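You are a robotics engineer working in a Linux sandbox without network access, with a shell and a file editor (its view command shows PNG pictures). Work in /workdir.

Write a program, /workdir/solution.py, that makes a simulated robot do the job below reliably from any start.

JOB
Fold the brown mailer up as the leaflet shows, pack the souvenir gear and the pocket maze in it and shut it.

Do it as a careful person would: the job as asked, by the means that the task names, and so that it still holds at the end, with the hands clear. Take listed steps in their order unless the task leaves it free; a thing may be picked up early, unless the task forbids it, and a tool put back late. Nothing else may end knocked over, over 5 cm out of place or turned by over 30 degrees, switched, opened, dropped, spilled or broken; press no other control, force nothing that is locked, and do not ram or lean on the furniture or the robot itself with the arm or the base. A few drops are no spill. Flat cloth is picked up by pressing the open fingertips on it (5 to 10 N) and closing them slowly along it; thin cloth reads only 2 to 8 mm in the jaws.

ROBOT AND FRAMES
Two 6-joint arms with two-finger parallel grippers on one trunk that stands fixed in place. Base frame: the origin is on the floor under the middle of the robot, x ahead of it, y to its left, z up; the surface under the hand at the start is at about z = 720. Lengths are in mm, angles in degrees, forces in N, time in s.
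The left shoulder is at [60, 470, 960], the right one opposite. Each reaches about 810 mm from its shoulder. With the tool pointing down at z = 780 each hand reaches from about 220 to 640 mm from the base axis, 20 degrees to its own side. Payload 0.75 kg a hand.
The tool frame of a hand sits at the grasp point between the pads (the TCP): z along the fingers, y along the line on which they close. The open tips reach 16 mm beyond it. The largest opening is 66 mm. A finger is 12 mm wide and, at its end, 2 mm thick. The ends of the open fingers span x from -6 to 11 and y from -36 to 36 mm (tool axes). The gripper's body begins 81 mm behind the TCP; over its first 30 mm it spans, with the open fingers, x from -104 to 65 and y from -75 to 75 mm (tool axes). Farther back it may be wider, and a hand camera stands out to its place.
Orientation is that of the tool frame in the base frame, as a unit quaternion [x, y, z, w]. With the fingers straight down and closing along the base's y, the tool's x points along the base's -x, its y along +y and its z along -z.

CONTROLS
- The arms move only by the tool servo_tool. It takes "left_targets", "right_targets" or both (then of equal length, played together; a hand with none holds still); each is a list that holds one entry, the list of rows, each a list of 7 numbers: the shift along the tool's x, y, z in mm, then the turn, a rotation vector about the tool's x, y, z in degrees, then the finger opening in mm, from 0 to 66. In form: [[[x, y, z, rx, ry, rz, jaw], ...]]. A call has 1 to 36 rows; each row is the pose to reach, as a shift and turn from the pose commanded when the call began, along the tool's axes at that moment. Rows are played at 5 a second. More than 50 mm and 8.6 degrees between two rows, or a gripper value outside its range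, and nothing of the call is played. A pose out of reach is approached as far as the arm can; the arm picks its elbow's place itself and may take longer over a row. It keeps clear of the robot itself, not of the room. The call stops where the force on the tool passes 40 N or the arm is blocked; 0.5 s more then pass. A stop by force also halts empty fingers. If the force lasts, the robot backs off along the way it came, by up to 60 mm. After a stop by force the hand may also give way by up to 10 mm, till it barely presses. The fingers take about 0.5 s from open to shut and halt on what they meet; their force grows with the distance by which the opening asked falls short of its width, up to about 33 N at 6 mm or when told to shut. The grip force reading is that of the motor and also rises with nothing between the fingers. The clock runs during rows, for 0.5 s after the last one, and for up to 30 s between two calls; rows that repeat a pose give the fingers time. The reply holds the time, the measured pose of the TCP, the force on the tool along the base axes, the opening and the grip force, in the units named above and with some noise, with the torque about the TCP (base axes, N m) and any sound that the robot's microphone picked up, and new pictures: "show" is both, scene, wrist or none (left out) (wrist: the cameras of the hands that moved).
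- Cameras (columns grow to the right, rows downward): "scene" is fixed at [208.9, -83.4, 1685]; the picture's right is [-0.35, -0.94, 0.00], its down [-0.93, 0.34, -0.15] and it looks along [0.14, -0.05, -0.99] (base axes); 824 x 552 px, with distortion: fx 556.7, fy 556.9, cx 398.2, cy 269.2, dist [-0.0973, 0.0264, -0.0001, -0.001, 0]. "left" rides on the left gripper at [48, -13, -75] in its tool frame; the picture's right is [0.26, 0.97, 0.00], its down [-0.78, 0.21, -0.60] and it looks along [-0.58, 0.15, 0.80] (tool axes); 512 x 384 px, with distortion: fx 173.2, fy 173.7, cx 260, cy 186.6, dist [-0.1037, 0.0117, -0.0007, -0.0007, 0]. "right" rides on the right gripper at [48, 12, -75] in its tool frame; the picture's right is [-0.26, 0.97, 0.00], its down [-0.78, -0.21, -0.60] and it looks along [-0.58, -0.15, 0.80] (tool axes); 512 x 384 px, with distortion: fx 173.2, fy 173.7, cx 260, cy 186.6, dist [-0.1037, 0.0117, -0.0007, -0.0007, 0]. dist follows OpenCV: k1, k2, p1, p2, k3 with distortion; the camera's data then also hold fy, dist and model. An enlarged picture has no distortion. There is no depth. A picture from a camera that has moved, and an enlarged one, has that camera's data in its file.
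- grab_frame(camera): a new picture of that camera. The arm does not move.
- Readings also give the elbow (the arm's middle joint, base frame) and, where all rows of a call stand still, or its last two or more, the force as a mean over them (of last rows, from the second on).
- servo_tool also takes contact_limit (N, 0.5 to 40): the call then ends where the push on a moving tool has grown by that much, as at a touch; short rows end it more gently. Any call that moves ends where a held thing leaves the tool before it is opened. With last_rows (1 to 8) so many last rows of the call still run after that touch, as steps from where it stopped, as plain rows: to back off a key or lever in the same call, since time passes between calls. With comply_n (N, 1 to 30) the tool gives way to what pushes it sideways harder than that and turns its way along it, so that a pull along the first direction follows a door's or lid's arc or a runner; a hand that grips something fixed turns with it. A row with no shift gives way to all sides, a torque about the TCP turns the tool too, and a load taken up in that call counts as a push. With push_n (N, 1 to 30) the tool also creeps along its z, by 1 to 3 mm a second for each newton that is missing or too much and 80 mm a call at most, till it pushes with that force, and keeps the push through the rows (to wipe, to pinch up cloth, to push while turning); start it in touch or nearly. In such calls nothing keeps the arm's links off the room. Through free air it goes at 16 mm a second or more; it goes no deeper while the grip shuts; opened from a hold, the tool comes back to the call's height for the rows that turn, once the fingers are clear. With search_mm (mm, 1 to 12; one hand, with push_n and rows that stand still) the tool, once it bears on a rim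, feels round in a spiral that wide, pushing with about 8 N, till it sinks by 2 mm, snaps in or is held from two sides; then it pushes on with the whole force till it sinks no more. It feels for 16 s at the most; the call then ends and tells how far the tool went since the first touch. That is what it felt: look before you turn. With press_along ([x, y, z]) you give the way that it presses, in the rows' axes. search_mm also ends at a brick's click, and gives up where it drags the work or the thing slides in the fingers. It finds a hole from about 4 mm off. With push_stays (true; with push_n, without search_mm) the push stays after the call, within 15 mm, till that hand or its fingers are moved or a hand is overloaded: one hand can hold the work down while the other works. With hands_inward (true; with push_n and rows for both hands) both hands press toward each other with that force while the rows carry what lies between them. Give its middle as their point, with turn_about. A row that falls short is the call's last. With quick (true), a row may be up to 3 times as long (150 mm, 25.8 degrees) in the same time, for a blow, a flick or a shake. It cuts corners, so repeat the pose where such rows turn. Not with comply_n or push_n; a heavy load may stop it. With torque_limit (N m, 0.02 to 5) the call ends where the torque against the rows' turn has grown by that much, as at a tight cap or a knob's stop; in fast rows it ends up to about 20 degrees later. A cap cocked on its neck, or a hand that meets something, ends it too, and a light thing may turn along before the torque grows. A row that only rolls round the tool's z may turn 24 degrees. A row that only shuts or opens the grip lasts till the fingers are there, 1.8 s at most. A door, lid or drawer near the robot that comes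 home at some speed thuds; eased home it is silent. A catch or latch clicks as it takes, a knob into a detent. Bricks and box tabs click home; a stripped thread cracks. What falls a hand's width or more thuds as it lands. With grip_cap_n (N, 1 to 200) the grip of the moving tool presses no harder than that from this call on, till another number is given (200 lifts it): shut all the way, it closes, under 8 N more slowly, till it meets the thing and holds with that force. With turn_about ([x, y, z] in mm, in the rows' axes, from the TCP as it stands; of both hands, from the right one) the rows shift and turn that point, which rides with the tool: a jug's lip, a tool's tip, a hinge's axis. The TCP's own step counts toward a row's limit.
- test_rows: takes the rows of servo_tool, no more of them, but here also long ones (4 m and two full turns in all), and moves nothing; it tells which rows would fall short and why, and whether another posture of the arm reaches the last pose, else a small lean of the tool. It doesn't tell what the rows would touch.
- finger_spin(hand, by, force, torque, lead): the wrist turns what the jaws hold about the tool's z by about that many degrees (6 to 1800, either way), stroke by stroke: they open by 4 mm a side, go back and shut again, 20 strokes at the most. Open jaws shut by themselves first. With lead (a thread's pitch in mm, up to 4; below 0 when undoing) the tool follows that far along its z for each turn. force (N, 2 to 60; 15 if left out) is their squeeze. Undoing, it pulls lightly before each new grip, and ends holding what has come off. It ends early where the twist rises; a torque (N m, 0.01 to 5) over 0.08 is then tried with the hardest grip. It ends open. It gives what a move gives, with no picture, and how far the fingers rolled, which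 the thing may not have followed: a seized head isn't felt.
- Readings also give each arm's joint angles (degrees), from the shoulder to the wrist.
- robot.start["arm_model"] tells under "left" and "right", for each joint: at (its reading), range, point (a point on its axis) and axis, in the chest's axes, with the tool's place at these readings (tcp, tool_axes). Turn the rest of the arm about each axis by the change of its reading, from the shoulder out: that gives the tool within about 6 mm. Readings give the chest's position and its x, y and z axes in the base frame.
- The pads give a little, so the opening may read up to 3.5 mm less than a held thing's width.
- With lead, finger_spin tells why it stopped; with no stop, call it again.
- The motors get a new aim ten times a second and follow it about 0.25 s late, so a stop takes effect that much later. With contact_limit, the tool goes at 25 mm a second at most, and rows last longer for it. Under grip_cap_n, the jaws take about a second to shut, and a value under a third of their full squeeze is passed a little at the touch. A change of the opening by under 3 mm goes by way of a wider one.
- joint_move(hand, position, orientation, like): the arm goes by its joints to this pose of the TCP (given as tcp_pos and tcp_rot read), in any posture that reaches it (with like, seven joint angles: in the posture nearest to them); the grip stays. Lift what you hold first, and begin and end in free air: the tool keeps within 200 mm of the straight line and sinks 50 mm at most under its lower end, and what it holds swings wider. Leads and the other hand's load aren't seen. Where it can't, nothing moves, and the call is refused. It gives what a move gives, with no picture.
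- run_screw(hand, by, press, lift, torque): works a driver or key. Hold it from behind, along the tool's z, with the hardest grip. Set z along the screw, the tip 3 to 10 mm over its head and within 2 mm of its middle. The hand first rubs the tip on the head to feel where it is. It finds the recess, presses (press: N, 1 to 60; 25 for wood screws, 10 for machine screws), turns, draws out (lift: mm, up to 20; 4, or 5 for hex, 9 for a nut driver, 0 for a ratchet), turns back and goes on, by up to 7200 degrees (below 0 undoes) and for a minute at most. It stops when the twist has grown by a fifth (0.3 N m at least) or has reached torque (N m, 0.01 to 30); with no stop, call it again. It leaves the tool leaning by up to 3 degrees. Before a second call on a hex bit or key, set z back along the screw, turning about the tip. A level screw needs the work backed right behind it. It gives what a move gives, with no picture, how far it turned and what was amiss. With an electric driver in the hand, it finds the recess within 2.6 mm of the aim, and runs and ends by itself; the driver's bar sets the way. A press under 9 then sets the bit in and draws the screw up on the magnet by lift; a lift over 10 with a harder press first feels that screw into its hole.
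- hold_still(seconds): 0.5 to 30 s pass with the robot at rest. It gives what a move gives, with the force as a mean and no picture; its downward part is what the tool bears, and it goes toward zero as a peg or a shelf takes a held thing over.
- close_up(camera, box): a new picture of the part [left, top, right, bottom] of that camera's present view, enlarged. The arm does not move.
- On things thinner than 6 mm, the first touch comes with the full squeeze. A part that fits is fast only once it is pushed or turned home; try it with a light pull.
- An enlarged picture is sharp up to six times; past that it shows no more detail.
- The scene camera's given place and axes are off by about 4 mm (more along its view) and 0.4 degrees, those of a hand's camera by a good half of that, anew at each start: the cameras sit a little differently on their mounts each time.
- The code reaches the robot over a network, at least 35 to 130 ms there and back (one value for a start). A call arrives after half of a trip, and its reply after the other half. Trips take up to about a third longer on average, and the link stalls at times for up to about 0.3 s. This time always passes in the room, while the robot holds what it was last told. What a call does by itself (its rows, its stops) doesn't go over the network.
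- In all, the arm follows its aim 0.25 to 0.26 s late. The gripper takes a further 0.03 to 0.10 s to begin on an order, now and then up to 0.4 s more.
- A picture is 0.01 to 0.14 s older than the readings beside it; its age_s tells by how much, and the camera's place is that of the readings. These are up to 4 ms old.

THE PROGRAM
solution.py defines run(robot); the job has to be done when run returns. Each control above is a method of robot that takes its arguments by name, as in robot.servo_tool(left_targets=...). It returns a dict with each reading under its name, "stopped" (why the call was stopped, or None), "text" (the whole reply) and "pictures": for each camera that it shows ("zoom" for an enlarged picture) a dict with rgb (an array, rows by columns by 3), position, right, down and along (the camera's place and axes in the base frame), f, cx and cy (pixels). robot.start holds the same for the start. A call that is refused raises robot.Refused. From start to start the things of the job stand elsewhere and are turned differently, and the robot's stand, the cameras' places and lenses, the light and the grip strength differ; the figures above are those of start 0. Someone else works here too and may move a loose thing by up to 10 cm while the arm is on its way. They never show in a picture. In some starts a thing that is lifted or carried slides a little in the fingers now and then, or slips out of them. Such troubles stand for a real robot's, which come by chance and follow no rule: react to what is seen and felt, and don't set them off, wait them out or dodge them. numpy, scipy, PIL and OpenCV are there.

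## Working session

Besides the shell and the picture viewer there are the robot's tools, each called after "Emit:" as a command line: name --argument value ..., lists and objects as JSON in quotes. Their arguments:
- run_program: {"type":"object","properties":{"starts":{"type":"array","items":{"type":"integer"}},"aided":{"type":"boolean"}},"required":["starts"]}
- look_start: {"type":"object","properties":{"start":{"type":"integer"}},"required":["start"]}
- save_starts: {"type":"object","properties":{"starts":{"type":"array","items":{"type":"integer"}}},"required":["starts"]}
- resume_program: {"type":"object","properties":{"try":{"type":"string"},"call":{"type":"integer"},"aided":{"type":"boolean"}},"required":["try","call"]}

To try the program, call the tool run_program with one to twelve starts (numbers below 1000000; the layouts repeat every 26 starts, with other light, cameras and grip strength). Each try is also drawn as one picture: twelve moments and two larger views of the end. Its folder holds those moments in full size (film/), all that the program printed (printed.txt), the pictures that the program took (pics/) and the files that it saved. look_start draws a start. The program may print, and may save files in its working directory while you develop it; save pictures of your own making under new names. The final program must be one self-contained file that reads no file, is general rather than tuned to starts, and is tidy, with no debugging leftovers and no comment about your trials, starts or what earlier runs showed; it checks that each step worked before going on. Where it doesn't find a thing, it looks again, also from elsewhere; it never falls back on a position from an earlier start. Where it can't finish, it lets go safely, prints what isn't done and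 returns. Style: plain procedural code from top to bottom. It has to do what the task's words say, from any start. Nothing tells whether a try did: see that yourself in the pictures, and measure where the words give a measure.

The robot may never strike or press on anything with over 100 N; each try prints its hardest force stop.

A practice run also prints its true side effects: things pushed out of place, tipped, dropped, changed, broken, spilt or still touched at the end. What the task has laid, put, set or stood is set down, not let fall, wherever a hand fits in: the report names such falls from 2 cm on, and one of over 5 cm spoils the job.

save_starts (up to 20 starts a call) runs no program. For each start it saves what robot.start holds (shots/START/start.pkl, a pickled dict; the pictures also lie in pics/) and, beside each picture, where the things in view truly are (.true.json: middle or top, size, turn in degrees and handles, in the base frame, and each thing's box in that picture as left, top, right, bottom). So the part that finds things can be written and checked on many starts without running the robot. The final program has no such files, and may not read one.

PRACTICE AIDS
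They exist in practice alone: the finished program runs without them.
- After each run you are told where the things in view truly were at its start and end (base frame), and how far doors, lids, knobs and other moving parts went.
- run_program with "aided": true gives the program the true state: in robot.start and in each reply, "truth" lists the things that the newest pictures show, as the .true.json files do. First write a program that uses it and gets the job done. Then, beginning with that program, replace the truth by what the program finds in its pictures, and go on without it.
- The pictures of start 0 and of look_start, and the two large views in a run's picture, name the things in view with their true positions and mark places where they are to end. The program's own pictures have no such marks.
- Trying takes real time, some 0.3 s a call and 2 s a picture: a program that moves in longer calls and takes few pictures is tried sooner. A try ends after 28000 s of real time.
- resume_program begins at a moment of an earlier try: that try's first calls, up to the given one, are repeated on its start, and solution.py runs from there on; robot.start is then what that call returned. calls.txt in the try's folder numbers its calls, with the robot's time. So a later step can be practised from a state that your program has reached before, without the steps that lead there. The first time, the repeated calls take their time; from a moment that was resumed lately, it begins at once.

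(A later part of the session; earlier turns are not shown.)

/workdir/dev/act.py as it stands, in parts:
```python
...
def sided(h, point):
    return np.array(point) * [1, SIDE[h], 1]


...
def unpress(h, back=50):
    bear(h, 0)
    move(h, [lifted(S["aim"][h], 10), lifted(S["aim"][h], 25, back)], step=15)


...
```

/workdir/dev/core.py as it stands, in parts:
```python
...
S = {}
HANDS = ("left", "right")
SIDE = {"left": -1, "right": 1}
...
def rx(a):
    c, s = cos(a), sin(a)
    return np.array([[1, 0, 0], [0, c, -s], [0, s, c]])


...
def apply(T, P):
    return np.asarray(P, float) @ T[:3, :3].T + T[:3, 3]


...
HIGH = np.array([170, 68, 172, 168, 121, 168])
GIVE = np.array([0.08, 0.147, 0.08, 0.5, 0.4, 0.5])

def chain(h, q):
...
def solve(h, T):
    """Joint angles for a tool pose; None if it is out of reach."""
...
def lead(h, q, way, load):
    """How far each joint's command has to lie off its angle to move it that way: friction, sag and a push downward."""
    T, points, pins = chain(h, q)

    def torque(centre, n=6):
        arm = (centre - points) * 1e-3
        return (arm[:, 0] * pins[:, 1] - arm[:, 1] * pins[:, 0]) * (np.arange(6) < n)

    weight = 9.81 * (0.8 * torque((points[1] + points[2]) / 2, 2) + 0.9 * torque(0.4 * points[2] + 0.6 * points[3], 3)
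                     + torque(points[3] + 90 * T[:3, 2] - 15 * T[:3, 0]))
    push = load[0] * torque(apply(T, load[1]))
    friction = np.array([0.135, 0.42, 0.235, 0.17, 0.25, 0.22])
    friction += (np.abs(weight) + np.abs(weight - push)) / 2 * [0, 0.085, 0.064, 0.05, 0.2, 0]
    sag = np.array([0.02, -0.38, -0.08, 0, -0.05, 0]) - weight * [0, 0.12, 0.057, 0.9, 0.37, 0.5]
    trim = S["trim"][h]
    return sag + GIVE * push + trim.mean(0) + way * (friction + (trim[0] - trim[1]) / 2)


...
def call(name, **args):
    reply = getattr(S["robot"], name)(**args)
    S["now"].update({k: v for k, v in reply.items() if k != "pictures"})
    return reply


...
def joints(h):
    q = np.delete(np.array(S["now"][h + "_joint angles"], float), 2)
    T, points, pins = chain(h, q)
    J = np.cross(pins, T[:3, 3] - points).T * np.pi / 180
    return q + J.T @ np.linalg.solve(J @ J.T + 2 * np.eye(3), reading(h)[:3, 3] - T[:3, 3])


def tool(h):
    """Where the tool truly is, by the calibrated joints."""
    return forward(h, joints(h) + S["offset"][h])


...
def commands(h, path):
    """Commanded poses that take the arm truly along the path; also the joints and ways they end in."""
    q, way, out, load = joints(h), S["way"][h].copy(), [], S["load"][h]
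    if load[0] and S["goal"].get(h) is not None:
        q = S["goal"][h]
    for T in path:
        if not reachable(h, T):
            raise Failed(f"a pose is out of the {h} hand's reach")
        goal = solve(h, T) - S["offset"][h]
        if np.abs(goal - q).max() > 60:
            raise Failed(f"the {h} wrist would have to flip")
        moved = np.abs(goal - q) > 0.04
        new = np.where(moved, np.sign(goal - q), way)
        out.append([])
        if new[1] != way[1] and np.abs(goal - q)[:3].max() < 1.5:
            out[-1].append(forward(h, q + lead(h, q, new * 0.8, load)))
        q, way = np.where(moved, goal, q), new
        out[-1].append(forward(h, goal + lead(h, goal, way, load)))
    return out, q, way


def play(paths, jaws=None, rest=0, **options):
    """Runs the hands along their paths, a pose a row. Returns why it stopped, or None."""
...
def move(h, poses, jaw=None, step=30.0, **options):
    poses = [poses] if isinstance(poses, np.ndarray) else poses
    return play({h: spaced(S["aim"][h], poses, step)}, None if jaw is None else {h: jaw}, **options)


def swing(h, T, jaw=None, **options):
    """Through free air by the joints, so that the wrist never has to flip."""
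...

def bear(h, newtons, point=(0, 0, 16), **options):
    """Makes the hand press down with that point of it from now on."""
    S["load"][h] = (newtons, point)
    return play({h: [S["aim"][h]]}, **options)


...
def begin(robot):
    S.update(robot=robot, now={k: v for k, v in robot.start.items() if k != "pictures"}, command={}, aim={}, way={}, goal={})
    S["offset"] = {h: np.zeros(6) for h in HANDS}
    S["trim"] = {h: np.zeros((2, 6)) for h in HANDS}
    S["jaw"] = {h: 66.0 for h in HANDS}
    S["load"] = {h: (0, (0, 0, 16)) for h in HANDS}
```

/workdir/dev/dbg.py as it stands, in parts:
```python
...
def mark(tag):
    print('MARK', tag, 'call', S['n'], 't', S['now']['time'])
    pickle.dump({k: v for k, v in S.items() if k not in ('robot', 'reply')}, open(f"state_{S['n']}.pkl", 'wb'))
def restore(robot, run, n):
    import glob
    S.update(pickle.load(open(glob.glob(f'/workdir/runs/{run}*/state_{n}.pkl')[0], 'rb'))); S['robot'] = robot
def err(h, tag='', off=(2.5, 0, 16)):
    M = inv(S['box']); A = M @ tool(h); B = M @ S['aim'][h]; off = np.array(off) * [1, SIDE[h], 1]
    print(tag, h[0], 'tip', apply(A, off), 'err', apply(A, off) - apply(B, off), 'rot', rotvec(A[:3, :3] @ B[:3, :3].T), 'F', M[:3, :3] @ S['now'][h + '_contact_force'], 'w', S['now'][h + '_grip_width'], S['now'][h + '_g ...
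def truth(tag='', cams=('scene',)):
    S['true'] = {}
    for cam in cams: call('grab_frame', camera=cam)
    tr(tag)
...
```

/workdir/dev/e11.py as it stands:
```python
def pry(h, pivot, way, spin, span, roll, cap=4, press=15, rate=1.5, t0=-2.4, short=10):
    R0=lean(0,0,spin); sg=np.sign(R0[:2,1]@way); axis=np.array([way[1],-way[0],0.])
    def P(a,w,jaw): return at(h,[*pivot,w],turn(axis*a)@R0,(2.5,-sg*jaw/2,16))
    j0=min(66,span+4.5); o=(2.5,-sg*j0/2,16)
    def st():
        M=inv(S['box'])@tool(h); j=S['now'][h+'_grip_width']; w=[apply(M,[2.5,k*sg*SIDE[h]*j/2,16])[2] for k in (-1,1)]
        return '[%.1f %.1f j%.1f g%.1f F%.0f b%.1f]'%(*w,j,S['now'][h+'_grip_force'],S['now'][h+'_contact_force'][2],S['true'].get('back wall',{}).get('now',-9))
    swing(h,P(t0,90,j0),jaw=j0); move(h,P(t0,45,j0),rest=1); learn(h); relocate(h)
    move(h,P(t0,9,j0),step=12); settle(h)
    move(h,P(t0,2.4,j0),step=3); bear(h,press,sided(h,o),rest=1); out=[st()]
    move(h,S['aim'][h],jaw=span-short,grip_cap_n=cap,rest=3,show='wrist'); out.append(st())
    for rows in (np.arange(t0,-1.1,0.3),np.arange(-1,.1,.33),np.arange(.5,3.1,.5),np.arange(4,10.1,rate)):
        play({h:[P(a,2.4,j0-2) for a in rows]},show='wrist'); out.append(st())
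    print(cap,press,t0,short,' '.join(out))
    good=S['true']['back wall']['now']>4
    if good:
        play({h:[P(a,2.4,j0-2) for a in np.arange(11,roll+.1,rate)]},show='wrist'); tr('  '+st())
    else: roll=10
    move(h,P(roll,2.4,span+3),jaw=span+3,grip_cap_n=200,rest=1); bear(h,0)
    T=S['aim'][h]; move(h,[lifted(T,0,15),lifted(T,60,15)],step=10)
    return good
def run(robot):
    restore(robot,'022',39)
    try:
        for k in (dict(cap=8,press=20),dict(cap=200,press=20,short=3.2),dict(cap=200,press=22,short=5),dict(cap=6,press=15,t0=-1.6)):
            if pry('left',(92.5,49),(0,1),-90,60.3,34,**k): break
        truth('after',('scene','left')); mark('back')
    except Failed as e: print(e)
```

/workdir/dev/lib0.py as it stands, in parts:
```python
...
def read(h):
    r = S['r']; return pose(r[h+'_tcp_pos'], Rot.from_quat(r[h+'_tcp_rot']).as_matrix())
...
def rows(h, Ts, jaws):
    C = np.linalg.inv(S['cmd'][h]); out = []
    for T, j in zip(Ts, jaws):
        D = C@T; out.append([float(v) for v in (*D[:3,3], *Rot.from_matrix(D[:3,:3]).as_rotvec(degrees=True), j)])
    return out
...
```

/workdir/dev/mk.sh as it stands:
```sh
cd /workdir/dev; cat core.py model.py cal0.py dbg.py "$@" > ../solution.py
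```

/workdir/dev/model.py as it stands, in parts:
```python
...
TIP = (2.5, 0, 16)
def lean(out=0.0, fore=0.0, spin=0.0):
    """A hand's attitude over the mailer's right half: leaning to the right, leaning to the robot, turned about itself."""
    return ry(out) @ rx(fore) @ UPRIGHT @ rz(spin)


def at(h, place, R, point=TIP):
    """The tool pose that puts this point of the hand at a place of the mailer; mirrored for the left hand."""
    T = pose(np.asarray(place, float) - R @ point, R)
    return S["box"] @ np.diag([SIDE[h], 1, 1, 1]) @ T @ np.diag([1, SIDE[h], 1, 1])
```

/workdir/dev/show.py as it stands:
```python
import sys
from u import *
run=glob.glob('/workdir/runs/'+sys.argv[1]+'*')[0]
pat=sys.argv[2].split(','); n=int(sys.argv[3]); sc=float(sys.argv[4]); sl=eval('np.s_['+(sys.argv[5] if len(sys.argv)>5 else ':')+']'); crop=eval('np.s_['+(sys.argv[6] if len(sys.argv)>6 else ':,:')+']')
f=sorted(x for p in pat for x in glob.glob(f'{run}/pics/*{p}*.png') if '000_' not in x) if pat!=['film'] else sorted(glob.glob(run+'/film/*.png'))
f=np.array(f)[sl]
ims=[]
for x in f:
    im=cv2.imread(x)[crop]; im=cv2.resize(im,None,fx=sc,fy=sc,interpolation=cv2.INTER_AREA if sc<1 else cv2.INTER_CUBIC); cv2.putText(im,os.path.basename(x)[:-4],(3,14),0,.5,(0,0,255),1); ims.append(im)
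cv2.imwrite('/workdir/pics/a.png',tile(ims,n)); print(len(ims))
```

Emit:
resume_program --try "022_start23" --call 39 --aided true

```text
start 23: the program ran to its end; ended at 187 s after 69 calls; force stops 0; side effects: none; picture: runs/024_start23/film.png
truly, at the start (base frame, mm): brown mailer middle [297.0, -27.0, 721.0], turned -95.0 degrees; souvenir gear middle [378.0, -250.0, 728.0], turned -75.0 degrees; brown mailer inside top [301.0, -27.0, 723.0], turned -95.0 degrees; pocket maze middle [591.0, -198.0, 728.0], turned 14.0 degrees; brown mailer left outer wall middle [308.0, 91.0, 721.0], turned to -0.0 degrees (shut 90.0, open 0.0); brown mailer left back ear middle [387.0, 73.0, 721.0], turned to 0.0 degrees (shut 90.0, open 0.0); brown mailer left wall top middle [311.0, 123.0, 721.0], turned to 0.0 degrees (shut 90.0, open 0.0); brown mailer left inner wall middle [314.0, 156.0, 721.0], turned to 0.0 degrees (shut 90.0, open 0.0); brown mailer back wall middle [379.0, -34.0, 721.0], turned to -0.0 degrees (shut 90.0, open 0.0); brown mailer left front ear middle [227.0, 88.0, 721.0], turned to -0.0 degrees (shut 90.0, open 0.0); brown mailer left lid wing middle [468.0, 56.0, 721.0], turned to 0.0 degrees (shut 90.0, open 0.0); brown mailer front wall middle [216.0, -19.0, 721.0], turned to 0.0 degrees (shut 90.0, open 0.0); brown mailer lid middle [459.0, -42.0, 721.0], turned to -0.0 degrees (shut 90.0, open 0.0); brown mailer right lid wing middle [450.0, -140.0, 721.0], turned to 0.0 degrees (shut 90.0, open 0.0); brown mailer right back ear middle [367.0, -142.0, 721.0], turned to 0.0 degrees (shut 90.0, open 0.0); brown mailer right inner wall middle [280.0, -209.0, 721.0], turned to 0.0 degrees (shut 90.0, open 0.0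)
truly, at the end (base frame, mm): brown mailer middle [301.0, 27.0, 722.0], turned -91.0 degrees; souvenir gear middle [378.0, -250.0, 728.0], turned -75.0 degrees; brown mailer inside top [305.0, 27.0, 723.0], turned -91.0 degrees; pocket maze middle [591.0, -198.0, 728.0], turned 14.0 degrees; brown mailer left back ear middle [384.0, 134.0, 722.0], turned to 1.1 degrees (shut 90.0, open 0.0); brown mailer left outer wall middle [303.0, 145.0, 722.0], turned to 0.0 degrees (shut 90.0, open 0.0); brown mailer left lid wing middle [466.0, 123.0, 722.0], turned to 0.1 degrees (shut 90.0, open 0.0); brown mailer back wall middle [383.0, 26.0, 722.0], turned to 0.0 degrees (shut 90.0, open 0.0); brown mailer left wall top middle [304.0, 178.0, 722.0], turned to 0.3 degrees (shut 90.0, open 0.0); brown mailer left inner wall middle [304.0, 210.0, 722.0], turned to -0.0 degrees (shut 90.0, open 0.0); brown mailer lid middle [464.0, 25.0, 722.0], turned to -0.0 degrees (shut 90.0, open 0.0); brown mailer left front ear middle [222.0, 136.0, 722.0], turned to 0.2 degrees (shut 90.0, open 0.0); brown mailer front wall middle [220.0, 29.0, 722.0], turned to 0.3 degrees (shut 90.0, open 0.0); brown mailer tuck flap middle [540.0, 24.0, 722.0], turned to -0.0 degrees (shut 90.0, open 0.0); brown mailer right back ear middle [380.0, -82.0, 722.0], turned to 0.1 degrees (shut 90.0, open 0.0); brown mailer right lid wing middle [463.0, -74.0, 722.0], turned to 0.0 degrees (shut 90.0, open 0.0)
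truly, parts that move: brown mailer left outer wall turns from 90 (shut) to 0 (open) degrees: -0 at the start, -0 to 0.1 on the way, 0 at the end; brown mailer left back ear turns from 90 (shut) to 0 (open) degrees: 0 at the start, 0 to 1.3 on the way, 1.1 at the end; brown mailer left wall top turns from 90 (shut) to 0 (open) degrees: 0 at the start, 0 to 0.3 on the way, 0.3 at the end; brown mailer left inner wall turns from 90 (shut) to 0 (open) degrees: 0 at the start, 0 to 0 on the way, -0 at the end; brown mailer back wall turns from 90 (shut) to 0 (open) degrees: -0 at the start, -0 to 5.8 on the way, 0 at the end; brown mailer left front ear turns from 90 (shut) to 0 (open) degrees: -0 at the start, -0 to 0.2 on the way, 0.2 at the end; brown mailer left lid wing turns from 90 (shut) to 0 (open) degrees: 0 at the start, 0 to 0.1 on the way, 0.1 at the end; brown mailer front wall turns from 90 (shut) to 0 (open) degrees: 0 at the start, 0 to 0.3 on the way, 0.3 at the end
8 20 -2.4 10 [1.7 -0.9 j66.2 g1.2 F13 b0.0] [1.8 -0.8 j60.3 g7.1 F14 b0.0] [1.9 0.4 j60.5 g6.7 F7 b1.3] [1.8 1.7 j60.5 g6.9 F8 b2.6] [1.8 4.7 j59.8 g7.2 F7 b5.8] [2.3 10.7 j50.5 g0.9 F8 b0.1]
200 20 -2.4 3.2 [1.7 -0.9 j64.0 g0.3 F12 b0.0] [1.8 -0.8 j58.9 g4.5 F15 b0.1] [1.9 0.4 j58.8 g3.9 F9 b1.2] [1.9 2.0 j58.8 g3.3 F8 b2.8] [2.0 4.8 j58.7 g4.1 F6 b5.6] [2.2 11.8 j56.8 g0.1 F8 b0.0]
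200 22 -2.4 5 [1.8 -0.8 j63.9 g1.9 F15 b0.0] [1.7 -0.7 j58.7 g5.9 F20 b0.0] [1.9 0.5 j58.6 g5.5 F8 b1.1] [2.0 1.8 j58.6 g5.8 F8 b2.5] [1.9 4.8 j58.3 g5.6 F8 b5.5] [2.1 11.3 j55.5 g0.1 F6 b0.2]
6 15 -1.6 10 [1.9 0.1 j64.0 g0.4 F8 b0.2] [1.7 -0.1 j59.7 g5.5 F14 b0.1] [1.9 0.4 j59.6 g5.6 F3 b0.5] [1.9 1.7 j59.6 g4.6 F3 b0.5] [2.0 4.4 j50.4 g1.4 F5 b0.0] [2.2 10.4 j50.3 g0.9 F4 b0.0]
after TRUTH [301.0, 27.0, 722.0] -91.0 0 lbe=1.1
MARK back call 108 t 186.5
```

```bash
cd /workdir/dev; python3 - <<'E'
s=open('e11.py').read()
a=s.index("    for rows in"); b=s.index("    move(h,P(roll")
s=s[:a]+"""    for rows in plan:
        play({h:[P(a,2.4,j0-2) for a in rows]},show='wrist'); out.append('%.1f'%rows[-1]+st())
        roll=rows[-1]; good=S['true']['back wall']['now']>roll-3
        if not good: break
    print(cap,press,t0,short,' '.join(out))
"""+s[b:]
s=s.replace("span, roll, cap","span, plan, cap")
s=s[:s.index("def run")]+"""def run(robot):
    restore(robot,'022',39)
    try:
        pry('left',(92.5,49),(0,1),-90,60.3,[np.arange(-2.4,3.1,.45)]+[[a] for a in np.arange(3.5,14,1)],cap=8,press=20)
        pry('left',(92.5,49),(0,1),-90,60.3,[np.arange(-2.4,8,.3),np.arange(8,25,.5),np.arange(25,35,.5)],cap=8,press=20)
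        truth('after',('scene','left')); mark('back')
    except Failed as e: print(e)
"""
open('e11.py','w').write(s)
E
sh mk.sh act.py e11.py
```

```text
(no output)
```

Emit:
resume_program --try "022_start23" --call 39 --aided true

```text
start 23: the program ran to its end; ended at 145 s after 33 calls; force stops 0; side effects: none; picture: runs/025_start23/film.png
truly, at the start (base frame, mm): brown mailer middle [297.0, -27.0, 721.0], turned -95.0 degrees; souvenir gear middle [378.0, -250.0, 728.0], turned -75.0 degrees; brown mailer inside top [301.0, -27.0, 723.0], turned -95.0 degrees; pocket maze middle [591.0, -198.0, 728.0], turned 14.0 degrees; brown mailer left outer wall middle [308.0, 91.0, 721.0], turned to -0.0 degrees (shut 90.0, open 0.0); brown mailer left back ear middle [387.0, 73.0, 721.0], turned to 0.0 degrees (shut 90.0, open 0.0); brown mailer left wall top middle [311.0, 123.0, 721.0], turned to 0.0 degrees (shut 90.0, open 0.0); brown mailer left inner wall middle [314.0, 156.0, 721.0], turned to 0.0 degrees (shut 90.0, open 0.0); brown mailer back wall middle [379.0, -34.0, 721.0], turned to -0.0 degrees (shut 90.0, open 0.0); brown mailer left front ear middle [227.0, 88.0, 721.0], turned to -0.0 degrees (shut 90.0, open 0.0); brown mailer left lid wing middle [468.0, 56.0, 721.0], turned to 0.0 degrees (shut 90.0, open 0.0); brown mailer front wall middle [216.0, -19.0, 721.0], turned to 0.0 degrees (shut 90.0, open 0.0); brown mailer lid middle [459.0, -42.0, 721.0], turned to -0.0 degrees (shut 90.0, open 0.0); brown mailer right lid wing middle [450.0, -140.0, 721.0], turned to 0.0 degrees (shut 90.0, open 0.0); brown mailer right back ear middle [367.0, -142.0, 721.0], turned to 0.0 degrees (shut 90.0, open 0.0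); brown mailer right inner wall middle [280.0, -209.0, 721.0], turned to 0.0 degrees (shut 90.0, open 0.0)
truly, at the end (base frame, mm): brown mailer middle [298.0, 29.0, 722.0], turned -90.0 degrees; souvenir gear middle [378.0, -250.0, 728.0], turned -75.0 degrees; brown mailer inside top [302.0, 29.0, 723.0], turned -90.0 degrees; pocket maze middle [591.0, -198.0, 728.0], turned 14.0 degrees; brown mailer left back ear middle [379.0, 136.0, 722.0], turned to 0.7 degrees (shut 90.0, open 0.0); brown mailer left outer wall middle [298.0, 147.0, 722.0], turned to 0.0 degrees (shut 90.0, open 0.0); brown mailer left lid wing middle [461.0, 127.0, 722.0], turned to 0.2 degrees (shut 90.0, open 0.0); brown mailer back wall middle [380.0, 28.0, 722.0], turned to -0.0 degrees (shut 90.0, open 0.0); brown mailer left wall top middle [299.0, 180.0, 722.0], turned to 0.3 degrees (shut 90.0, open 0.0); brown mailer left inner wall middle [299.0, 212.0, 722.0], turned to -0.0 degrees (shut 90.0, open 0.0); brown mailer lid middle [460.0, 28.0, 722.0], turned to 0.2 degrees (shut 90.0, open 0.0); brown mailer left front ear middle [218.0, 137.0, 722.0], turned to 0.1 degrees (shut 90.0, open 0.0); brown mailer front wall middle [216.0, 29.0, 722.0], turned to 0.3 degrees (shut 90.0, open 0.0); brown mailer tuck flap middle [537.0, 28.0, 722.0], turned to -0.1 degrees (shut 90.0, open 0.0); brown mailer right back ear middle [378.0, -79.0, 722.0], turned to 0.1 degrees (shut 90.0, open 0.0); brown mailer right lid wing middle [460.0, -70.0, 722.0], turned to 0.2 degrees (shut 90.0, open 0.0)
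truly, parts that move: brown mailer left outer wall turns from 90 (shut) to 0 (open) degrees: -0 at the start, -0 to 0.1 on the way, 0 at the end; brown mailer left back ear turns from 90 (shut) to 0 (open) degrees: 0 at the start, 0 to 1.4 on the way, 0.7 at the end; brown mailer left wall top turns from 90 (shut) to 0 (open) degrees: 0 at the start, 0 to 0.3 on the way, 0.3 at the end; brown mailer left inner wall turns from 90 (shut) to 0 (open) degrees: 0 at the start, 0 to 0 on the way, -0 at the end; brown mailer back wall turns from 90 (shut) to 0 (open) degrees: -0 at the start, -0 to 8.2 on the way, -0 at the end; brown mailer left front ear turns from 90 (shut) to 0 (open) degrees: -0 at the start, -0 to 0.1 on the way, 0.1 at the end; brown mailer left lid wing turns from 90 (shut) to 0 (open) degrees: 0 at the start, 0 to 0.2 on the way, 0.2 at the end; brown mailer front wall turns from 90 (shut) to 0 (open) degrees: 0 at the start, 0 to 0.3 on the way, 0.3 at the end
8 20 -2.4 10 [1.7 -0.9 j66.0 g0.6 F14 b0.0] [1.6 -1.0 j59.9 g6.6 F14 b0.0] 3.0[1.9 4.9 j59.3 g7.0 F5 b5.8] 3.5[1.9 5.4 j59.3 g6.5 F6 b6.3] 4.5[2.0 6.7 j59.5 g7.0 F7 b7.5] 5.5[2.1 7.3 j59.5 g5.9 F6 b8.1] 6.5[2.5 9.0 j57.9 g0.1 F-1 b0.0]
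8 20 -2.4 10 [1.7 -0.9 j63.7 g0.5 F12 b0.0] [1.6 -0.8 j58.9 g7.5 F16 b0.2] 7.8[2.0 8.8 j50.8 g0.2 F5 b0.0]
after TRUTH [298.0, 29.0, 722.0] -90.0 0 
MARK back call 72 t 144.3
```

```bash
cd /workdir/dev; cat > e12.py <<'E'
def run(robot):
    restore(robot,'022',39)
    np.set_printoptions(precision=2)
    h='left'
    def show(tag):
        q=joints(h); T,pts,pins=chain(h,q); F=np.array(S['now'][h+'_contact_force']); M=np.array(S['now'][h+'_moment'])
        tau=(np.cross(pins,(T[:3,3]-pts)*1e-3)@F+pins@M)
        print(tag,'w %.1f'%(apply(tool(h),TIP)[2]-720),'F',F,'way',S['way'][h][[1,2,4]],'cmd-q',(solve(h,S['command'][h])-q)[[1,2,4]],'goal-q',(S['goal'][h]-q)[[1,2,4]],'tau',tau[[1,2,4]])
    P=lambda a,w=2.4: at(h,[60,20,w],rx(a)@lean(0,0,-90))
    swing(h,P(0,60),jaw=0); move(h,P(0,12),rest=2); show('air down'); move(h,P(0,20),rest=2); show('air up'); move(h,P(0),step=3,rest=2); show('touch')
    for n in (10,20,30):
        bear(h,n,rest=2); show('bear %d'%n)
        for a in (3,6,12,6,0):
            move(h,P(a),step=1,rest=2); show('  roll %d'%a)
    unpress(h)
E
sh mk.sh act.py e12.py
```

```text
(no output)
```

Emit:
resume_program --try "022_start23" --call 39

```text
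start 23: the program ran to its end; ended at 124 s after 24 calls; force stops 0; side effects: none; picture: runs/026_start23/film.png
truly, at the start (base frame, mm): brown mailer middle [297.0, -27.0, 721.0], turned -95.0 degrees; souvenir gear middle [378.0, -250.0, 728.0], turned -75.0 degrees; brown mailer inside top [301.0, -27.0, 723.0], turned -95.0 degrees; pocket maze middle [591.0, -198.0, 728.0], turned 14.0 degrees; brown mailer left outer wall middle [308.0, 91.0, 721.0], turned to -0.0 degrees (shut 90.0, open 0.0); brown mailer left back ear middle [387.0, 73.0, 721.0], turned to 0.0 degrees (shut 90.0, open 0.0); brown mailer left wall top middle [311.0, 123.0, 721.0], turned to 0.0 degrees (shut 90.0, open 0.0); brown mailer left inner wall middle [314.0, 156.0, 721.0], turned to 0.0 degrees (shut 90.0, open 0.0); brown mailer back wall middle [379.0, -34.0, 721.0], turned to -0.0 degrees (shut 90.0, open 0.0); brown mailer left front ear middle [227.0, 88.0, 721.0], turned to -0.0 degrees (shut 90.0, open 0.0); brown mailer left lid wing middle [468.0, 56.0, 721.0], turned to 0.0 degrees (shut 90.0, open 0.0); brown mailer front wall middle [216.0, -19.0, 721.0], turned to 0.0 degrees (shut 90.0, open 0.0); brown mailer lid middle [459.0, -42.0, 721.0], turned to -0.0 degrees (shut 90.0, open 0.0); brown mailer right lid wing middle [450.0, -140.0, 721.0], turned to 0.0 degrees (shut 90.0, open 0.0); brown mailer right back ear middle [367.0, -142.0, 721.0], turned to 0.0 degrees (shut 90.0, open 0.0); brown mailer right inner wall middle [280.0, -209.0, 721.0], turned to 0.0 degrees (shut 90.0, open 0.0)
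truly, at the end (base frame, mm): brown mailer middle [300.0, 30.0, 722.0], turned -91.0 degrees; souvenir gear middle [378.0, -250.0, 728.0], turned -75.0 degrees; brown mailer inside top [304.0, 30.0, 723.0], turned -91.0 degrees; pocket maze middle [591.0, -198.0, 728.0], turned 14.0 degrees; brown mailer left outer wall middle [301.0, 148.0, 722.0], turned to 0.0 degrees (shut 90.0, open 0.0); brown mailer left back ear middle [382.0, 137.0, 722.0], turned to 0.1 degrees (shut 90.0, open 0.0); brown mailer back wall middle [382.0, 29.0, 722.0], turned to 0.0 degrees (shut 90.0, open 0.0); brown mailer left wall top middle [302.0, 181.0, 722.0], turned to 0.3 degrees (shut 90.0, open 0.0); brown mailer left front ear middle [221.0, 139.0, 722.0], turned to 0.0 degrees (shut 90.0, open 0.0); brown mailer front wall middle [218.0, 31.0, 722.0], turned to 0.2 degrees (shut 90.0, open 0.0); brown mailer left inner wall middle [302.0, 213.0, 722.0], turned to -0.0 degrees (shut 90.0, open 0.0); brown mailer left lid wing middle [464.0, 127.0, 722.0], turned to 0.0 degrees (shut 90.0, open 0.0); brown mailer lid middle [462.0, 28.0, 722.0], turned to -0.0 degrees (shut 90.0, open 0.0); brown mailer right back ear middle [379.0, -79.0, 722.0], turned to 0.1 degrees (shut 90.0, open 0.0); brown mailer right outer wall middle [298.0, -88.0, 722.0], turned to 0.0 degrees (shut 90.0, open 0.0); brown mailer right front ear middle [218.0, -76.0, 722.0], turned to 0.0 degrees (shut 90.0, open 0.0)
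truly, parts that move: brown mailer left outer wall turns from 90 (shut) to 0 (open) degrees: -0 at the start, -0 to -0 on the way, 0 at the end; brown mailer left back ear turns from 90 (shut) to 0 (open) degrees: 0 at the start, 0 to 0.1 on the way, 0.1 at the end; brown mailer left wall top turns from 90 (shut) to 0 (open) degrees: 0 at the start, 0 to 0.3 on the way, 0.3 at the end; brown mailer left inner wall turns from 90 (shut) to 0 (open) degrees: 0 at the start, 0 to 0 on the way, -0 at the end; brown mailer back wall turns from 90 (shut) to 0 (open) degrees: -0 at the start, -0 to -0 on the way, 0 at the end; brown mailer left front ear turns from 90 (shut) to 0 (open) degrees: -0 at the start, -0 to -0 on the way, 0 at the end; brown mailer left lid wing turns from 90 (shut) to 0 (open) degrees: 0 at the start, 0 to 0 on the way, 0 at the end; brown mailer front wall turns from 90 (shut) to 0 (open) degrees: 0 at the start, 0 to 0.2 on the way, 0.2 at the end
06] goal-q [-0.11 -0.1  -0.09] tau [ 0.21 -2.37 -1.81]
touch w 2.4 F [-3.3  4.3  4.5] way [ 1. -1. -1.] cmd-q [-0.29 -0.58 -0.26] goal-q [-0.01  0.02  0.11] tau [-0.66  1.43  1.32]
bear 10 w 2.4 F [-1.4  1.6  8.8] way [ 1. -1. -1.] cmd-q [ 0.18 -0.29 -0.22] goal-q [-0.03  0.06  0.14] tau [-3.35 -0.82  0.69]
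  roll 3 w 2.3 F [ 4.  -7.   1.1] way [-1.  1. -1.] cmd-q [-1.77  0.41 -0.41] goal-q [-0.1   0.2  -0.05] tau [-2.02 -3.27 -1.36]
  roll 6 w 2.5 F [ 4.8 -6.7  0.6] way [-1.  1. -1.] cmd-q [-1.84  0.64 -0.78] goal-q [-0.19  0.42 -0.44] tau [-1.81 -3.24 -1.35]
  roll 12 w 2.7 F [ 4.2 -7.2  0. ] way [-1.  1. -1.] cmd-q [-1.74  0.54 -0.56] goal-q [-0.12  0.32 -0.22] tau [-1.62 -3.25 -1.4 ]
  roll 6 w 2.4 F [-5.2  5.7  8.2] way [ 1. -1.  1.] cmd-q [ 0.32 -0.61  0.48] goal-q [ 0.11 -0.27  0.31] tau [-2.36  1.05  1.16]
  roll 0 w 2.3 F [-4.   5.8  7.3] way [ 1. -1.  1.] cmd-q [ 0.27 -0.51  0.38] goal-q [ 0.07 -0.16  0.23] tau [-2.06  1.02  1.18]
bear 20 w 2.2 F [-2.2  3.2 13.6] way [ 1. -1.  1.] cmd-q [ 0.74 -0.27  0.3 ] goal-q [ 0.03 -0.1   0.15] tau [-5.39 -1.35  0.84]
  roll 3 w 2.3 F [ 3.1 -5.4  9.2] way [-1.  1. -1.] cmd-q [-0.97  0.67 -0.71] goal-q [-0.14  0.28 -0.38] tau [-5.31 -4.26 -0.97]
  roll 6 w 2.6 F [ 3.  -5.3  8. ] way [-1.  1. -1.] cmd-q [-0.81  0.47 -0.49] goal-q [ 0.    0.08 -0.19] tau [-4.73 -3.99 -0.99]
  roll 12 w 2.7 F [ 3.5 -6.4  6.9] way [-1.  1. -1.] cmd-q [-0.67  0.21 -0.03] goal-q [ 0.13 -0.2   0.25] tau [-4.52 -4.33 -1.23]
  roll 6 w 2.4 F [-4.9  5.2 13.6] way [ 1. -1.  1.] cmd-q [ 0.85 -0.42  0.48] goal-q [ 0.12 -0.26  0.27] tau [-4.94 -0.36  1.02]
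  roll 0 w 2.3 F [-3.7  6.1 13.4] way [ 1. -1.  1.] cmd-q [ 0.69 -0.13 -0.02] goal-q [-0.03  0.04 -0.17] tau [-4.79 -0.21  1.29]
bear 30 w 2.3 F [-5.9  7.4 20.9] way [ 1. -1.  1.] cmd-q [ 1.54  0.05 -0.1 ] goal-q [-0.06  0.1  -0.25] tau [-7.74 -0.9   1.78]
  roll 3 w 2.4 F [ 4.2 -6.9 10. ] way [-1.  1. -1.] cmd-q [-0.31  0.58 -0.3 ] goal-q [ 0.03 -0.06 -0.  ] tau [-6.12 -5.23 -1.39]
  roll 6 w 2.3 F [ 3.9 -6.7 10.6] way [-1.  1. -1.] cmd-q [-0.25  0.45 -0.01] goal-q [ 0.08 -0.2   0.26] tau [-6.31 -5.27 -1.36]
  roll 12 w 2.5 F [ 3.7 -6.5 10.7] way [-1.  1. -1.] cmd-q [-0.28  0.63 -0.25] goal-q [ 0.04 -0.03 -0.  ] tau [-6.32 -5.27 -1.32]
  roll 6 w 2.5 F [-3.9  6.2 19.8] way [ 1. -1.  1.] cmd-q [1.58 0.05 0.  ] goal-q [-0.03  0.1  -0.26] tau [-7.74 -1.61  1.08]
  roll 0 w 2.2 F [-5.2  7.7 21. ] way [ 1. -1.  1.] cmd-q [ 1.44  0.22 -0.32] goal-q [-0.16  0.28 -0.46] tau [-7.85 -1.    1.73]
```

```bash
cd /workdir; head -3 runs/026*/printed.txt
```

```text
air down w 11.8 F [ 1.3 -1.9  2.8] way [ 1.  1. -1.] cmd-q [-0.28  0.07 -0.32] goal-q [-0.   -0.04  0.05] tau [-1.53 -1.29 -0.21]
air up w 18.7 F [ 4.4 -6.6 -4.4] way [-1.  1.  1.] cmd-q [-2.66  0.01  0.06] goal-q [-0.11 -0.1  -0.09] tau [ 0.21 -2.37 -1.81]
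touch w 2.4 F [-3.3  4.3  4.5] way [ 1. -1. -1.] cmd-q [-0.29 -0.58 -0.26] goal-q [-0.01  0.02  0.11] tau [-0.66  1.43  1.32]
```

```bash
cd /workdir/dev; sed -i 's/GIVE = np.array(\[0.08, 0.147, 0.08, 0.5, 0.4, 0.5\])/GIVE = np.array([0.14, 0.26, 0.14, 0.5, 0.4, 0.5])/' core.py; python3 - <<'E'
s=open('e11.py').read()
s=s.replace("        roll=rows[-1]; good","        call('close_up',camera=h,box=[285,148,337,187])\n        roll=rows[-1]; good")
s=s[:s.index("def run")]+"""def run(robot):
    restore(robot,'022',39)
    try:
        if not pry('left',(92.5,49),(0,1),-90,60.3,[[-2.4],np.arange(-2.4,.1,.4),np.arange(.5,3.1,.5),[3.5,4,4.5],[5,5.5,6],[6.5,7,7.5],np.arange(8,12,1),np.arange(12,20,1),np.arange(20,35,1)],cap=8,press=18):
            pry('left',(92.5,49),(0,1),-90,60.3,[np.arange(-2.4,8,.4),np.arange(8,25,1),np.arange(25,35,1)],cap=14,press=24)
        truth('after',('scene','left')); mark('back')
    except Failed as e: print(e)
"""
open('e11.py','w').write(s)
E
sh mk.sh act.py e11.py
```

```text
(no output)
```

Emit:
resume_program --try "022_start23" --call 39 --aided true

```text
start 23: the program ran to its end; ended at 153 s after 47 calls; force stops 0; side effects: mailer left back ear is still touched; mailer left side is still touched; picture: runs/027_start23/film.png
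truly, at the start (base frame, mm): brown mailer middle [297.0, -27.0, 721.0], turned -95.0 degrees; souvenir gear middle [378.0, -250.0, 728.0], turned -75.0 degrees; brown mailer inside top [301.0, -27.0, 723.0], turned -95.0 degrees; pocket maze middle [591.0, -198.0, 728.0], turned 14.0 degrees; brown mailer left outer wall middle [308.0, 91.0, 721.0], turned to -0.0 degrees (shut 90.0, open 0.0); brown mailer left back ear middle [387.0, 73.0, 721.0], turned to 0.0 degrees (shut 90.0, open 0.0); brown mailer left wall top middle [311.0, 123.0, 721.0], turned to 0.0 degrees (shut 90.0, open 0.0); brown mailer left inner wall middle [314.0, 156.0, 721.0], turned to 0.0 degrees (shut 90.0, open 0.0); brown mailer back wall middle [379.0, -34.0, 721.0], turned to -0.0 degrees (shut 90.0, open 0.0); brown mailer left front ear middle [227.0, 88.0, 721.0], turned to -0.0 degrees (shut 90.0, open 0.0); brown mailer left lid wing middle [468.0, 56.0, 721.0], turned to 0.0 degrees (shut 90.0, open 0.0); brown mailer front wall middle [216.0, -19.0, 721.0], turned to 0.0 degrees (shut 90.0, open 0.0); brown mailer lid middle [459.0, -42.0, 721.0], turned to -0.0 degrees (shut 90.0, open 0.0); brown mailer right lid wing middle [450.0, -140.0, 721.0], turned to 0.0 degrees (shut 90.0, open 0.0); brown mailer right back ear middle [367.0, -142.0, 721.0], turned to 0.0 degrees (shut 90.0, open 0.0); brown mailer right inner wall middle [280.0, -209.0, 721.0], turned to 0.0 degrees (shut 90.0, open 0.0)
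truly, at the end (base frame, mm): brown mailer middle [293.0, 32.0, 768.0], turned -89.0 degrees; souvenir gear middle [378.0, -250.0, 728.0], turned -75.0 degrees; brown mailer inside top [297.0, 32.0, 771.0], turned -89.0 degrees; pocket maze middle [591.0, -198.0, 728.0], turned 14.0 degrees; brown mailer left back ear middle [367.0, 139.0, 806.0], turned to 1.1 degrees (shut 90.0, open 0.0); brown mailer left lid wing middle [444.0, 128.0, 834.0], turned to 1.2 degrees (shut 90.0, open 0.0); brown mailer left outer wall middle [292.0, 150.0, 776.0], turned to -3.2 degrees (shut 90.0, open 0.0); brown mailer back wall middle [370.0, 31.0, 797.0], turned to -0.5 degrees (shut 90.0, open 0.0); brown mailer left wall top middle [292.0, 183.0, 777.0], turned to 0.3 degrees (shut 90.0, open 0.0); brown mailer lid middle [445.0, 30.0, 825.0], turned to -0.3 degrees (shut 90.0, open 0.0); brown mailer left inner wall middle [292.0, 215.0, 778.0], turned to -0.0 degrees (shut 90.0, open 0.0); brown mailer left front ear middle [216.0, 141.0, 748.0], turned to 0.3 degrees (shut 90.0, open 0.0); brown mailer tuck flap middle [517.0, 29.0, 852.0], turned to -0.0 degrees (shut 90.0, open 0.0); brown mailer front wall middle [217.0, 33.0, 739.0], turned to 0.7 degrees (shut 90.0, open 0.0); brown mailer right back ear middle [370.0, -76.0, 788.0], turned to 0.1 degrees (shut 90.0, open 0.0); brown mailer right lid wing middle [447.0, -68.0, 818.0], turned to 0.0 degrees (shut 90.0, open 0.0)
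truly, parts that move: brown mailer left outer wall turns from 90 (shut) to 0 (open) degrees: -0 at the start, -3.2 to 0.3 on the way, -3.2 at the end; brown mailer left back ear turns from 90 (shut) to 0 (open) degrees: 0 at the start, 0 to 5.9 on the way, 1.1 at the end; brown mailer left wall top turns from 90 (shut) to 0 (open) degrees: 0 at the start, 0 to 0.3 on the way, 0.3 at the end; brown mailer left inner wall turns from 90 (shut) to 0 (open) degrees: 0 at the start, 0 to 0 on the way, -0 at the end; brown mailer back wall turns from 90 (shut) to 0 (open) degrees: -0 at the start, -0.5 to 14.1 on the way, -0.5 at the end; brown mailer left front ear turns from 90 (shut) to 0 (open) degrees: -0 at the start, -0 to 0.3 on the way, 0.3 at the end; brown mailer left lid wing turns from 90 (shut) to 0 (open) degrees: 0 at the start, 0 to 1.2 on the way, 1.2 at the end; brown mailer front wall turns from 90 (shut) to 0 (open) degrees: 0 at the start, 0 to 0.7 on the way, 0.7 at the end
8 18 -2.4 10 [1.7 -1.2 j65.6 g0.5 F20 b0.0] [1.7 -1.1 j60.6 g8.5 F21 b0.1] -2.4[1.8 -0.6 j60.5 g8.2 F12 b0.5] -0.0[1.7 1.6 j60.4 g8.0 F13 b2.9] 3.0[2.1 4.9 j60.2 g6.9 F13 b6.1] 4.5[2.0 6.5 j60.2 g7.4 F13 b7.7] 6.0[2.1 8.3 j60.2 g7.0 F12 b9.3] 7.5[2.0 9.8 j60.0 g7.1 F11 b11.1] 11.0[2.3 13.2 j59.8 g6.4 F12 b14.1] 19.0[2.6 18.7 j50.2 g0.0 F10 b0.3]
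14 24 -2.4 10 [1.7 -1.1 j63.4 g0.7 F25 b0.1] [1.4 -1.4 j58.3 g12.1 F29 b0.1] 7.6[1.8 9.0 j57.9 g11.8 F16 b10.5] 24.0[1.0 20.5 j48.9 g0.2 F13 b0.2]
after TRUTH [293.0, 32.0, 768.0] -89.0 22 lbe=1.1 llw=1.2 low=-3.2
MARK back call 86 t 152.5
```

```bash
cd /workdir/dev; python3 show.py 027 zoom 3 0.6
```

```text
10
```

View /workdir/pics/a.png

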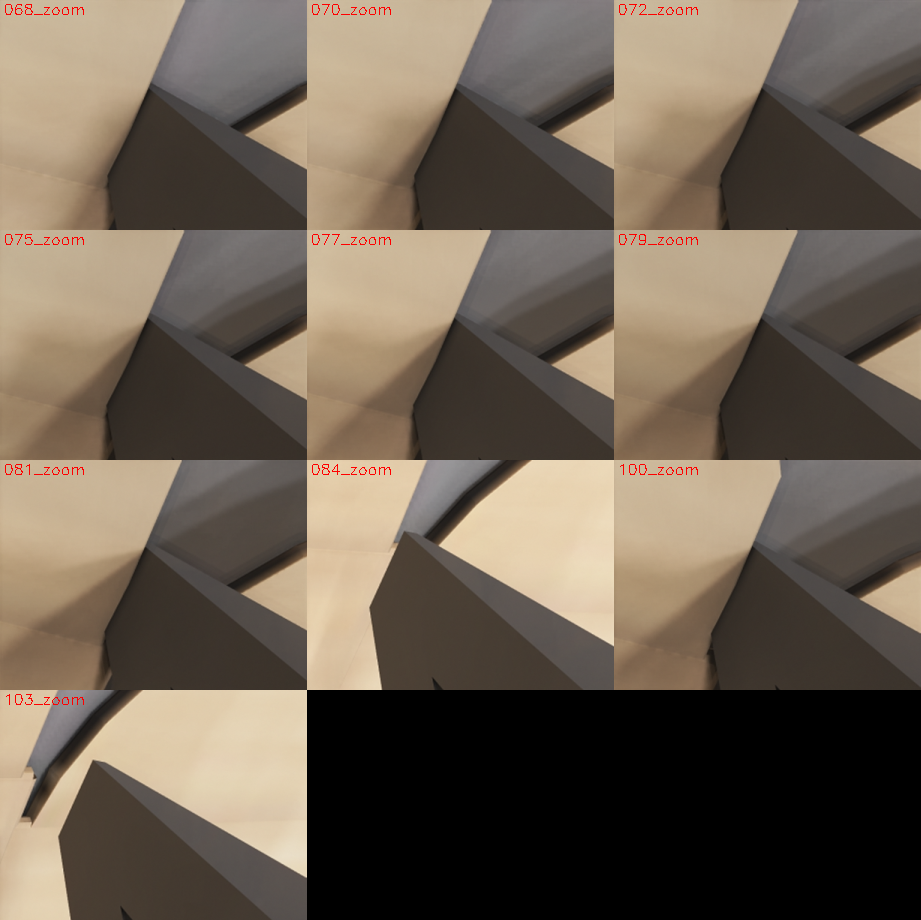

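```bash
cd /workdir/dev; python3 - <<'E'
s=open('core.py').read()
a=s.index("    def torque(centre"); b=s.index("    friction = np.array([0.135")
s=s[:a]+"""    def torque(centre, force, n=6):
        return (np.cross((centre - points) * 1e-3, force) * pins).sum(1) * (np.arange(6) < n)

    g = np.array([0, 0, -9.81])
    weight = (torque((points[1] + points[2]) / 2, 0.8 * g, 2) + torque(0.4 * points[2] + 0.6 * points[3], 0.9 * g, 3)
              + torque(points[3] + 90 * T[:3, 2] - 15 * T[:3, 0], g))
    push = torque(apply(T, load[1]), load[0])
"""+s[b:]
s=s.replace("    friction += (np.abs(weight) + np.abs(weight - push)) / 2 *","    friction += (np.abs(weight) + np.abs(weight - push)) / 2 *")
s=s.replace("if load[0] and S[","if np.any(load[0]) and S[")
s=s.replace("""def bear(h, newtons, point=(0, 0, 16), **options):
    \"\"\"Makes the hand press down with that point of it from now on.\"\"\"
    S["load"][h] = (newtons, point)""","""def bear(h, newtons, point=(0, 0, 16), aside=(0, 0, 0), **options):
    \"\"\"Makes the hand press down, and aside, with that point of it from now on.\"\"\"
    S["load"][h] = (np.array([0, 0, -newtons]) + aside, point)""")
s=s.replace("""S["load"] = {h: (0, (0, 0, 16)) for h in HANDS}""","""S["load"] = {h: (np.zeros(3), (0, 0, 16)) for h in HANDS}""")
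open('core.py','w').write(s)
s=open('dbg.py').read()
s=s.replace("S['robot'] = robot\n","S['robot'] = robot\n    S['load'] = {h: (l[0] * np.ones(3), l[1]) for h, l in S['load'].items()}\n")
open('dbg.py','w').write(s)
s=open('e11.py').read()
s=s.replace("        call('close_up',camera=h,box=[285,148,337,187])\n","").replace("short=10)","short=10, pull=4)")
s=s.replace("    for rows in plan","    bear(h,press,sided(h,o),-pull*S['box'][:3,:2]@[way[0]*SIDE[h],way[1]]); out.append(st())\n    for rows in plan")
s=s.replace("'[%.1f %.1f j%.1f g%.1f F%.0f b%.1f]'%(*w,j,S['now'][h+'_grip_force'],S['now'][h+'_contact_force'][2],","'[%.1f %.1f v%.1f j%.1f g%.1f F%.0f,%.0f b%.1f]'%(*w,apply(M,[2.5,-sg*SIDE[h]*j/2,16])[1],j,S['now'][h+'_grip_force'],*S['now'][h+'_contact_force'][::2],")
s=s[:s.index("def run")]+"""def run(robot):
    restore(robot,'022',39)
    try:
        P=[np.arange(-2.4,3.1,.45),np.arange(4,12,1),np.arange(12,20,1),np.arange(20,27,1),np.arange(27,35,1)]
        if not pry('left',(92.5,47.5),(0,1),-90,61.8,P,cap=8,press=18,short=6,pull=5):
            pry('left',(92.5,47.5),(0,1),-90,61.8,P,cap=12,press=22,short=6,pull=8)
        truth('after',('scene','left')); mark('back')
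    except Failed as e: print(e)
"""
open('e11.py','w').write(s)
E
sh mk.sh act.py e11.py
```

```text
(no output)
```

Emit:
resume_program --try "022_start23" --call 39 --aided true

```text
start 23: the program ran to its end; ended at 147 s after 32 calls; force stops 0; side effects: none; picture: runs/028_start23/film.png
truly, at the start (base frame, mm): brown mailer middle [297.0, -27.0, 721.0], turned -95.0 degrees; souvenir gear middle [378.0, -250.0, 728.0], turned -75.0 degrees; brown mailer inside top [301.0, -27.0, 723.0], turned -95.0 degrees; pocket maze middle [591.0, -198.0, 728.0], turned 14.0 degrees; brown mailer left outer wall middle [308.0, 91.0, 721.0], turned to -0.0 degrees (shut 90.0, open 0.0); brown mailer left back ear middle [387.0, 73.0, 721.0], turned to 0.0 degrees (shut 90.0, open 0.0); brown mailer left wall top middle [311.0, 123.0, 721.0], turned to 0.0 degrees (shut 90.0, open 0.0); brown mailer left inner wall middle [314.0, 156.0, 721.0], turned to 0.0 degrees (shut 90.0, open 0.0); brown mailer back wall middle [379.0, -34.0, 721.0], turned to -0.0 degrees (shut 90.0, open 0.0); brown mailer left front ear middle [227.0, 88.0, 721.0], turned to -0.0 degrees (shut 90.0, open 0.0); brown mailer left lid wing middle [468.0, 56.0, 721.0], turned to 0.0 degrees (shut 90.0, open 0.0); brown mailer front wall middle [216.0, -19.0, 721.0], turned to 0.0 degrees (shut 90.0, open 0.0); brown mailer lid middle [459.0, -42.0, 721.0], turned to -0.0 degrees (shut 90.0, open 0.0); brown mailer right lid wing middle [450.0, -140.0, 721.0], turned to 0.0 degrees (shut 90.0, open 0.0); brown mailer right back ear middle [367.0, -142.0, 721.0], turned to 0.0 degrees (shut 90.0, open 0.0); brown mailer right inner wall middle [280.0, -209.0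, 721.0], turned to 0.0 degrees (shut 90.0, open 0.0)
truly, at the end (base frame, mm): brown mailer middle [301.0, 29.0, 722.0], turned -90.0 degrees; souvenir gear middle [378.0, -250.0, 728.0], turned -75.0 degrees; brown mailer inside top [305.0, 29.0, 723.0], turned -90.0 degrees; pocket maze middle [591.0, -198.0, 728.0], turned 14.0 degrees; brown mailer left back ear middle [381.0, 137.0, 726.0], turned to 1.2 degrees (shut 90.0, open 0.0); brown mailer left outer wall middle [300.0, 147.0, 722.0], turned to 0.0 degrees (shut 90.0, open 0.0); brown mailer left wall top middle [300.0, 180.0, 722.0], turned to 0.3 degrees (shut 90.0, open 0.0); brown mailer back wall middle [382.0, 30.0, 726.0], turned to 9.0 degrees (shut 90.0, open 0.0); brown mailer left lid wing middle [462.0, 128.0, 738.0], turned to 0.2 degrees (shut 90.0, open 0.0); brown mailer left inner wall middle [300.0, 212.0, 722.0], turned to -0.0 degrees (shut 90.0, open 0.0); brown mailer lid middle [462.0, 30.0, 738.0], turned to -1.2 degrees (shut 90.0, open 0.0); brown mailer left front ear middle [220.0, 137.0, 722.0], turned to 0.9 degrees (shut 90.0, open 0.0); brown mailer front wall middle [219.0, 29.0, 722.0], turned to 0.2 degrees (shut 90.0, open 0.0); brown mailer tuck flap middle [538.0, 30.0, 748.0], turned to -0.1 degrees (shut 90.0, open 0.0); brown mailer right back ear middle [381.0, -78.0, 726.0], turned to 0.1 degrees (shut 90.0, open 0.0); brown mailer right lid wing middle [463.0, -69.0, 738.0], turned to 0.0 degrees (shut 90.0, open 0.0)
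truly, parts that move: brown mailer left outer wall turns from 90 (shut) to 0 (open) degrees: -0 at the start, -0 to 0.5 on the way, 0 at the end; brown mailer left back ear turns from 90 (shut) to 0 (open) degrees: 0 at the start, 0 to 2.6 on the way, 1.2 at the end; brown mailer left wall top turns from 90 (shut) to 0 (open) degrees: 0 at the start, 0 to 0.3 on the way, 0.3 at the end; brown mailer left inner wall turns from 90 (shut) to 0 (open) degrees: 0 at the start, 0 to 0 on the way, -0 at the end; brown mailer back wall turns from 90 (shut) to 0 (open) degrees: -0 at the start, -0 to 39 on the way, 9 at the end; brown mailer left front ear turns from 90 (shut) to 0 (open) degrees: -0 at the start, -0 to 0.9 on the way, 0.9 at the end; brown mailer left lid wing turns from 90 (shut) to 0 (open) degrees: 0 at the start, 0 to 0.2 on the way, 0.2 at the end; brown mailer front wall turns from 90 (shut) to 0 (open) degrees: 0 at the start, 0 to 0.2 on the way, 0.2 at the end
8 18 -2.4 6 [1.7 -0.9 v48.6 j65.8 g1.0 F2,22 b0.1] [1.6 -1.0 v48.8 j60.3 g7.4 F0,24 b0.2] [1.7 -0.9 v48.7 j60.3 g7.3 F-3,21 b0.2] 3.0[2.1 5.0 v48.8 j59.9 g7.1 F9,13 b6.0] 11.0[2.1 13.3 v48.7 j59.7 g7.8 F6,13 b14.5] 19.0[2.6 20.1 v48.6 j54.8 g0.0 F4,12 b0.2]
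12 22 -2.4 6 [1.7 -1.1 v47.1 j65.7 g1.3 F-6,24 b0.1] [1.7 -1.2 v48.9 j60.9 g11.5 F-8,24 b0.0] [1.7 -1.2 v48.9 j60.9 g10.3 F5,31 b0.0] 3.0[1.9 4.7 v48.1 j60.5 g10.7 F10,15 b6.0] 11.0[2.2 13.2 v48.0 j60.1 g9.5 F7,16 b14.6] 19.0[2.5 21.3 v47.7 j59.4 g8.5 F9,15 b23.3] 26.0[2.9 28.5 v48.0 j58.7 g6.7 F6,14 b31.1] 34.0[3.0 35.0 v48.4 j57.4 g4.3 F2,23 b39.0]
after TRUTH [301.0, 29.0, 722.0] -90.0 0 bw=9.0 lbe=1.2 lfe=0.9 l=-1.2
MARK back call 71 t 147.1
```

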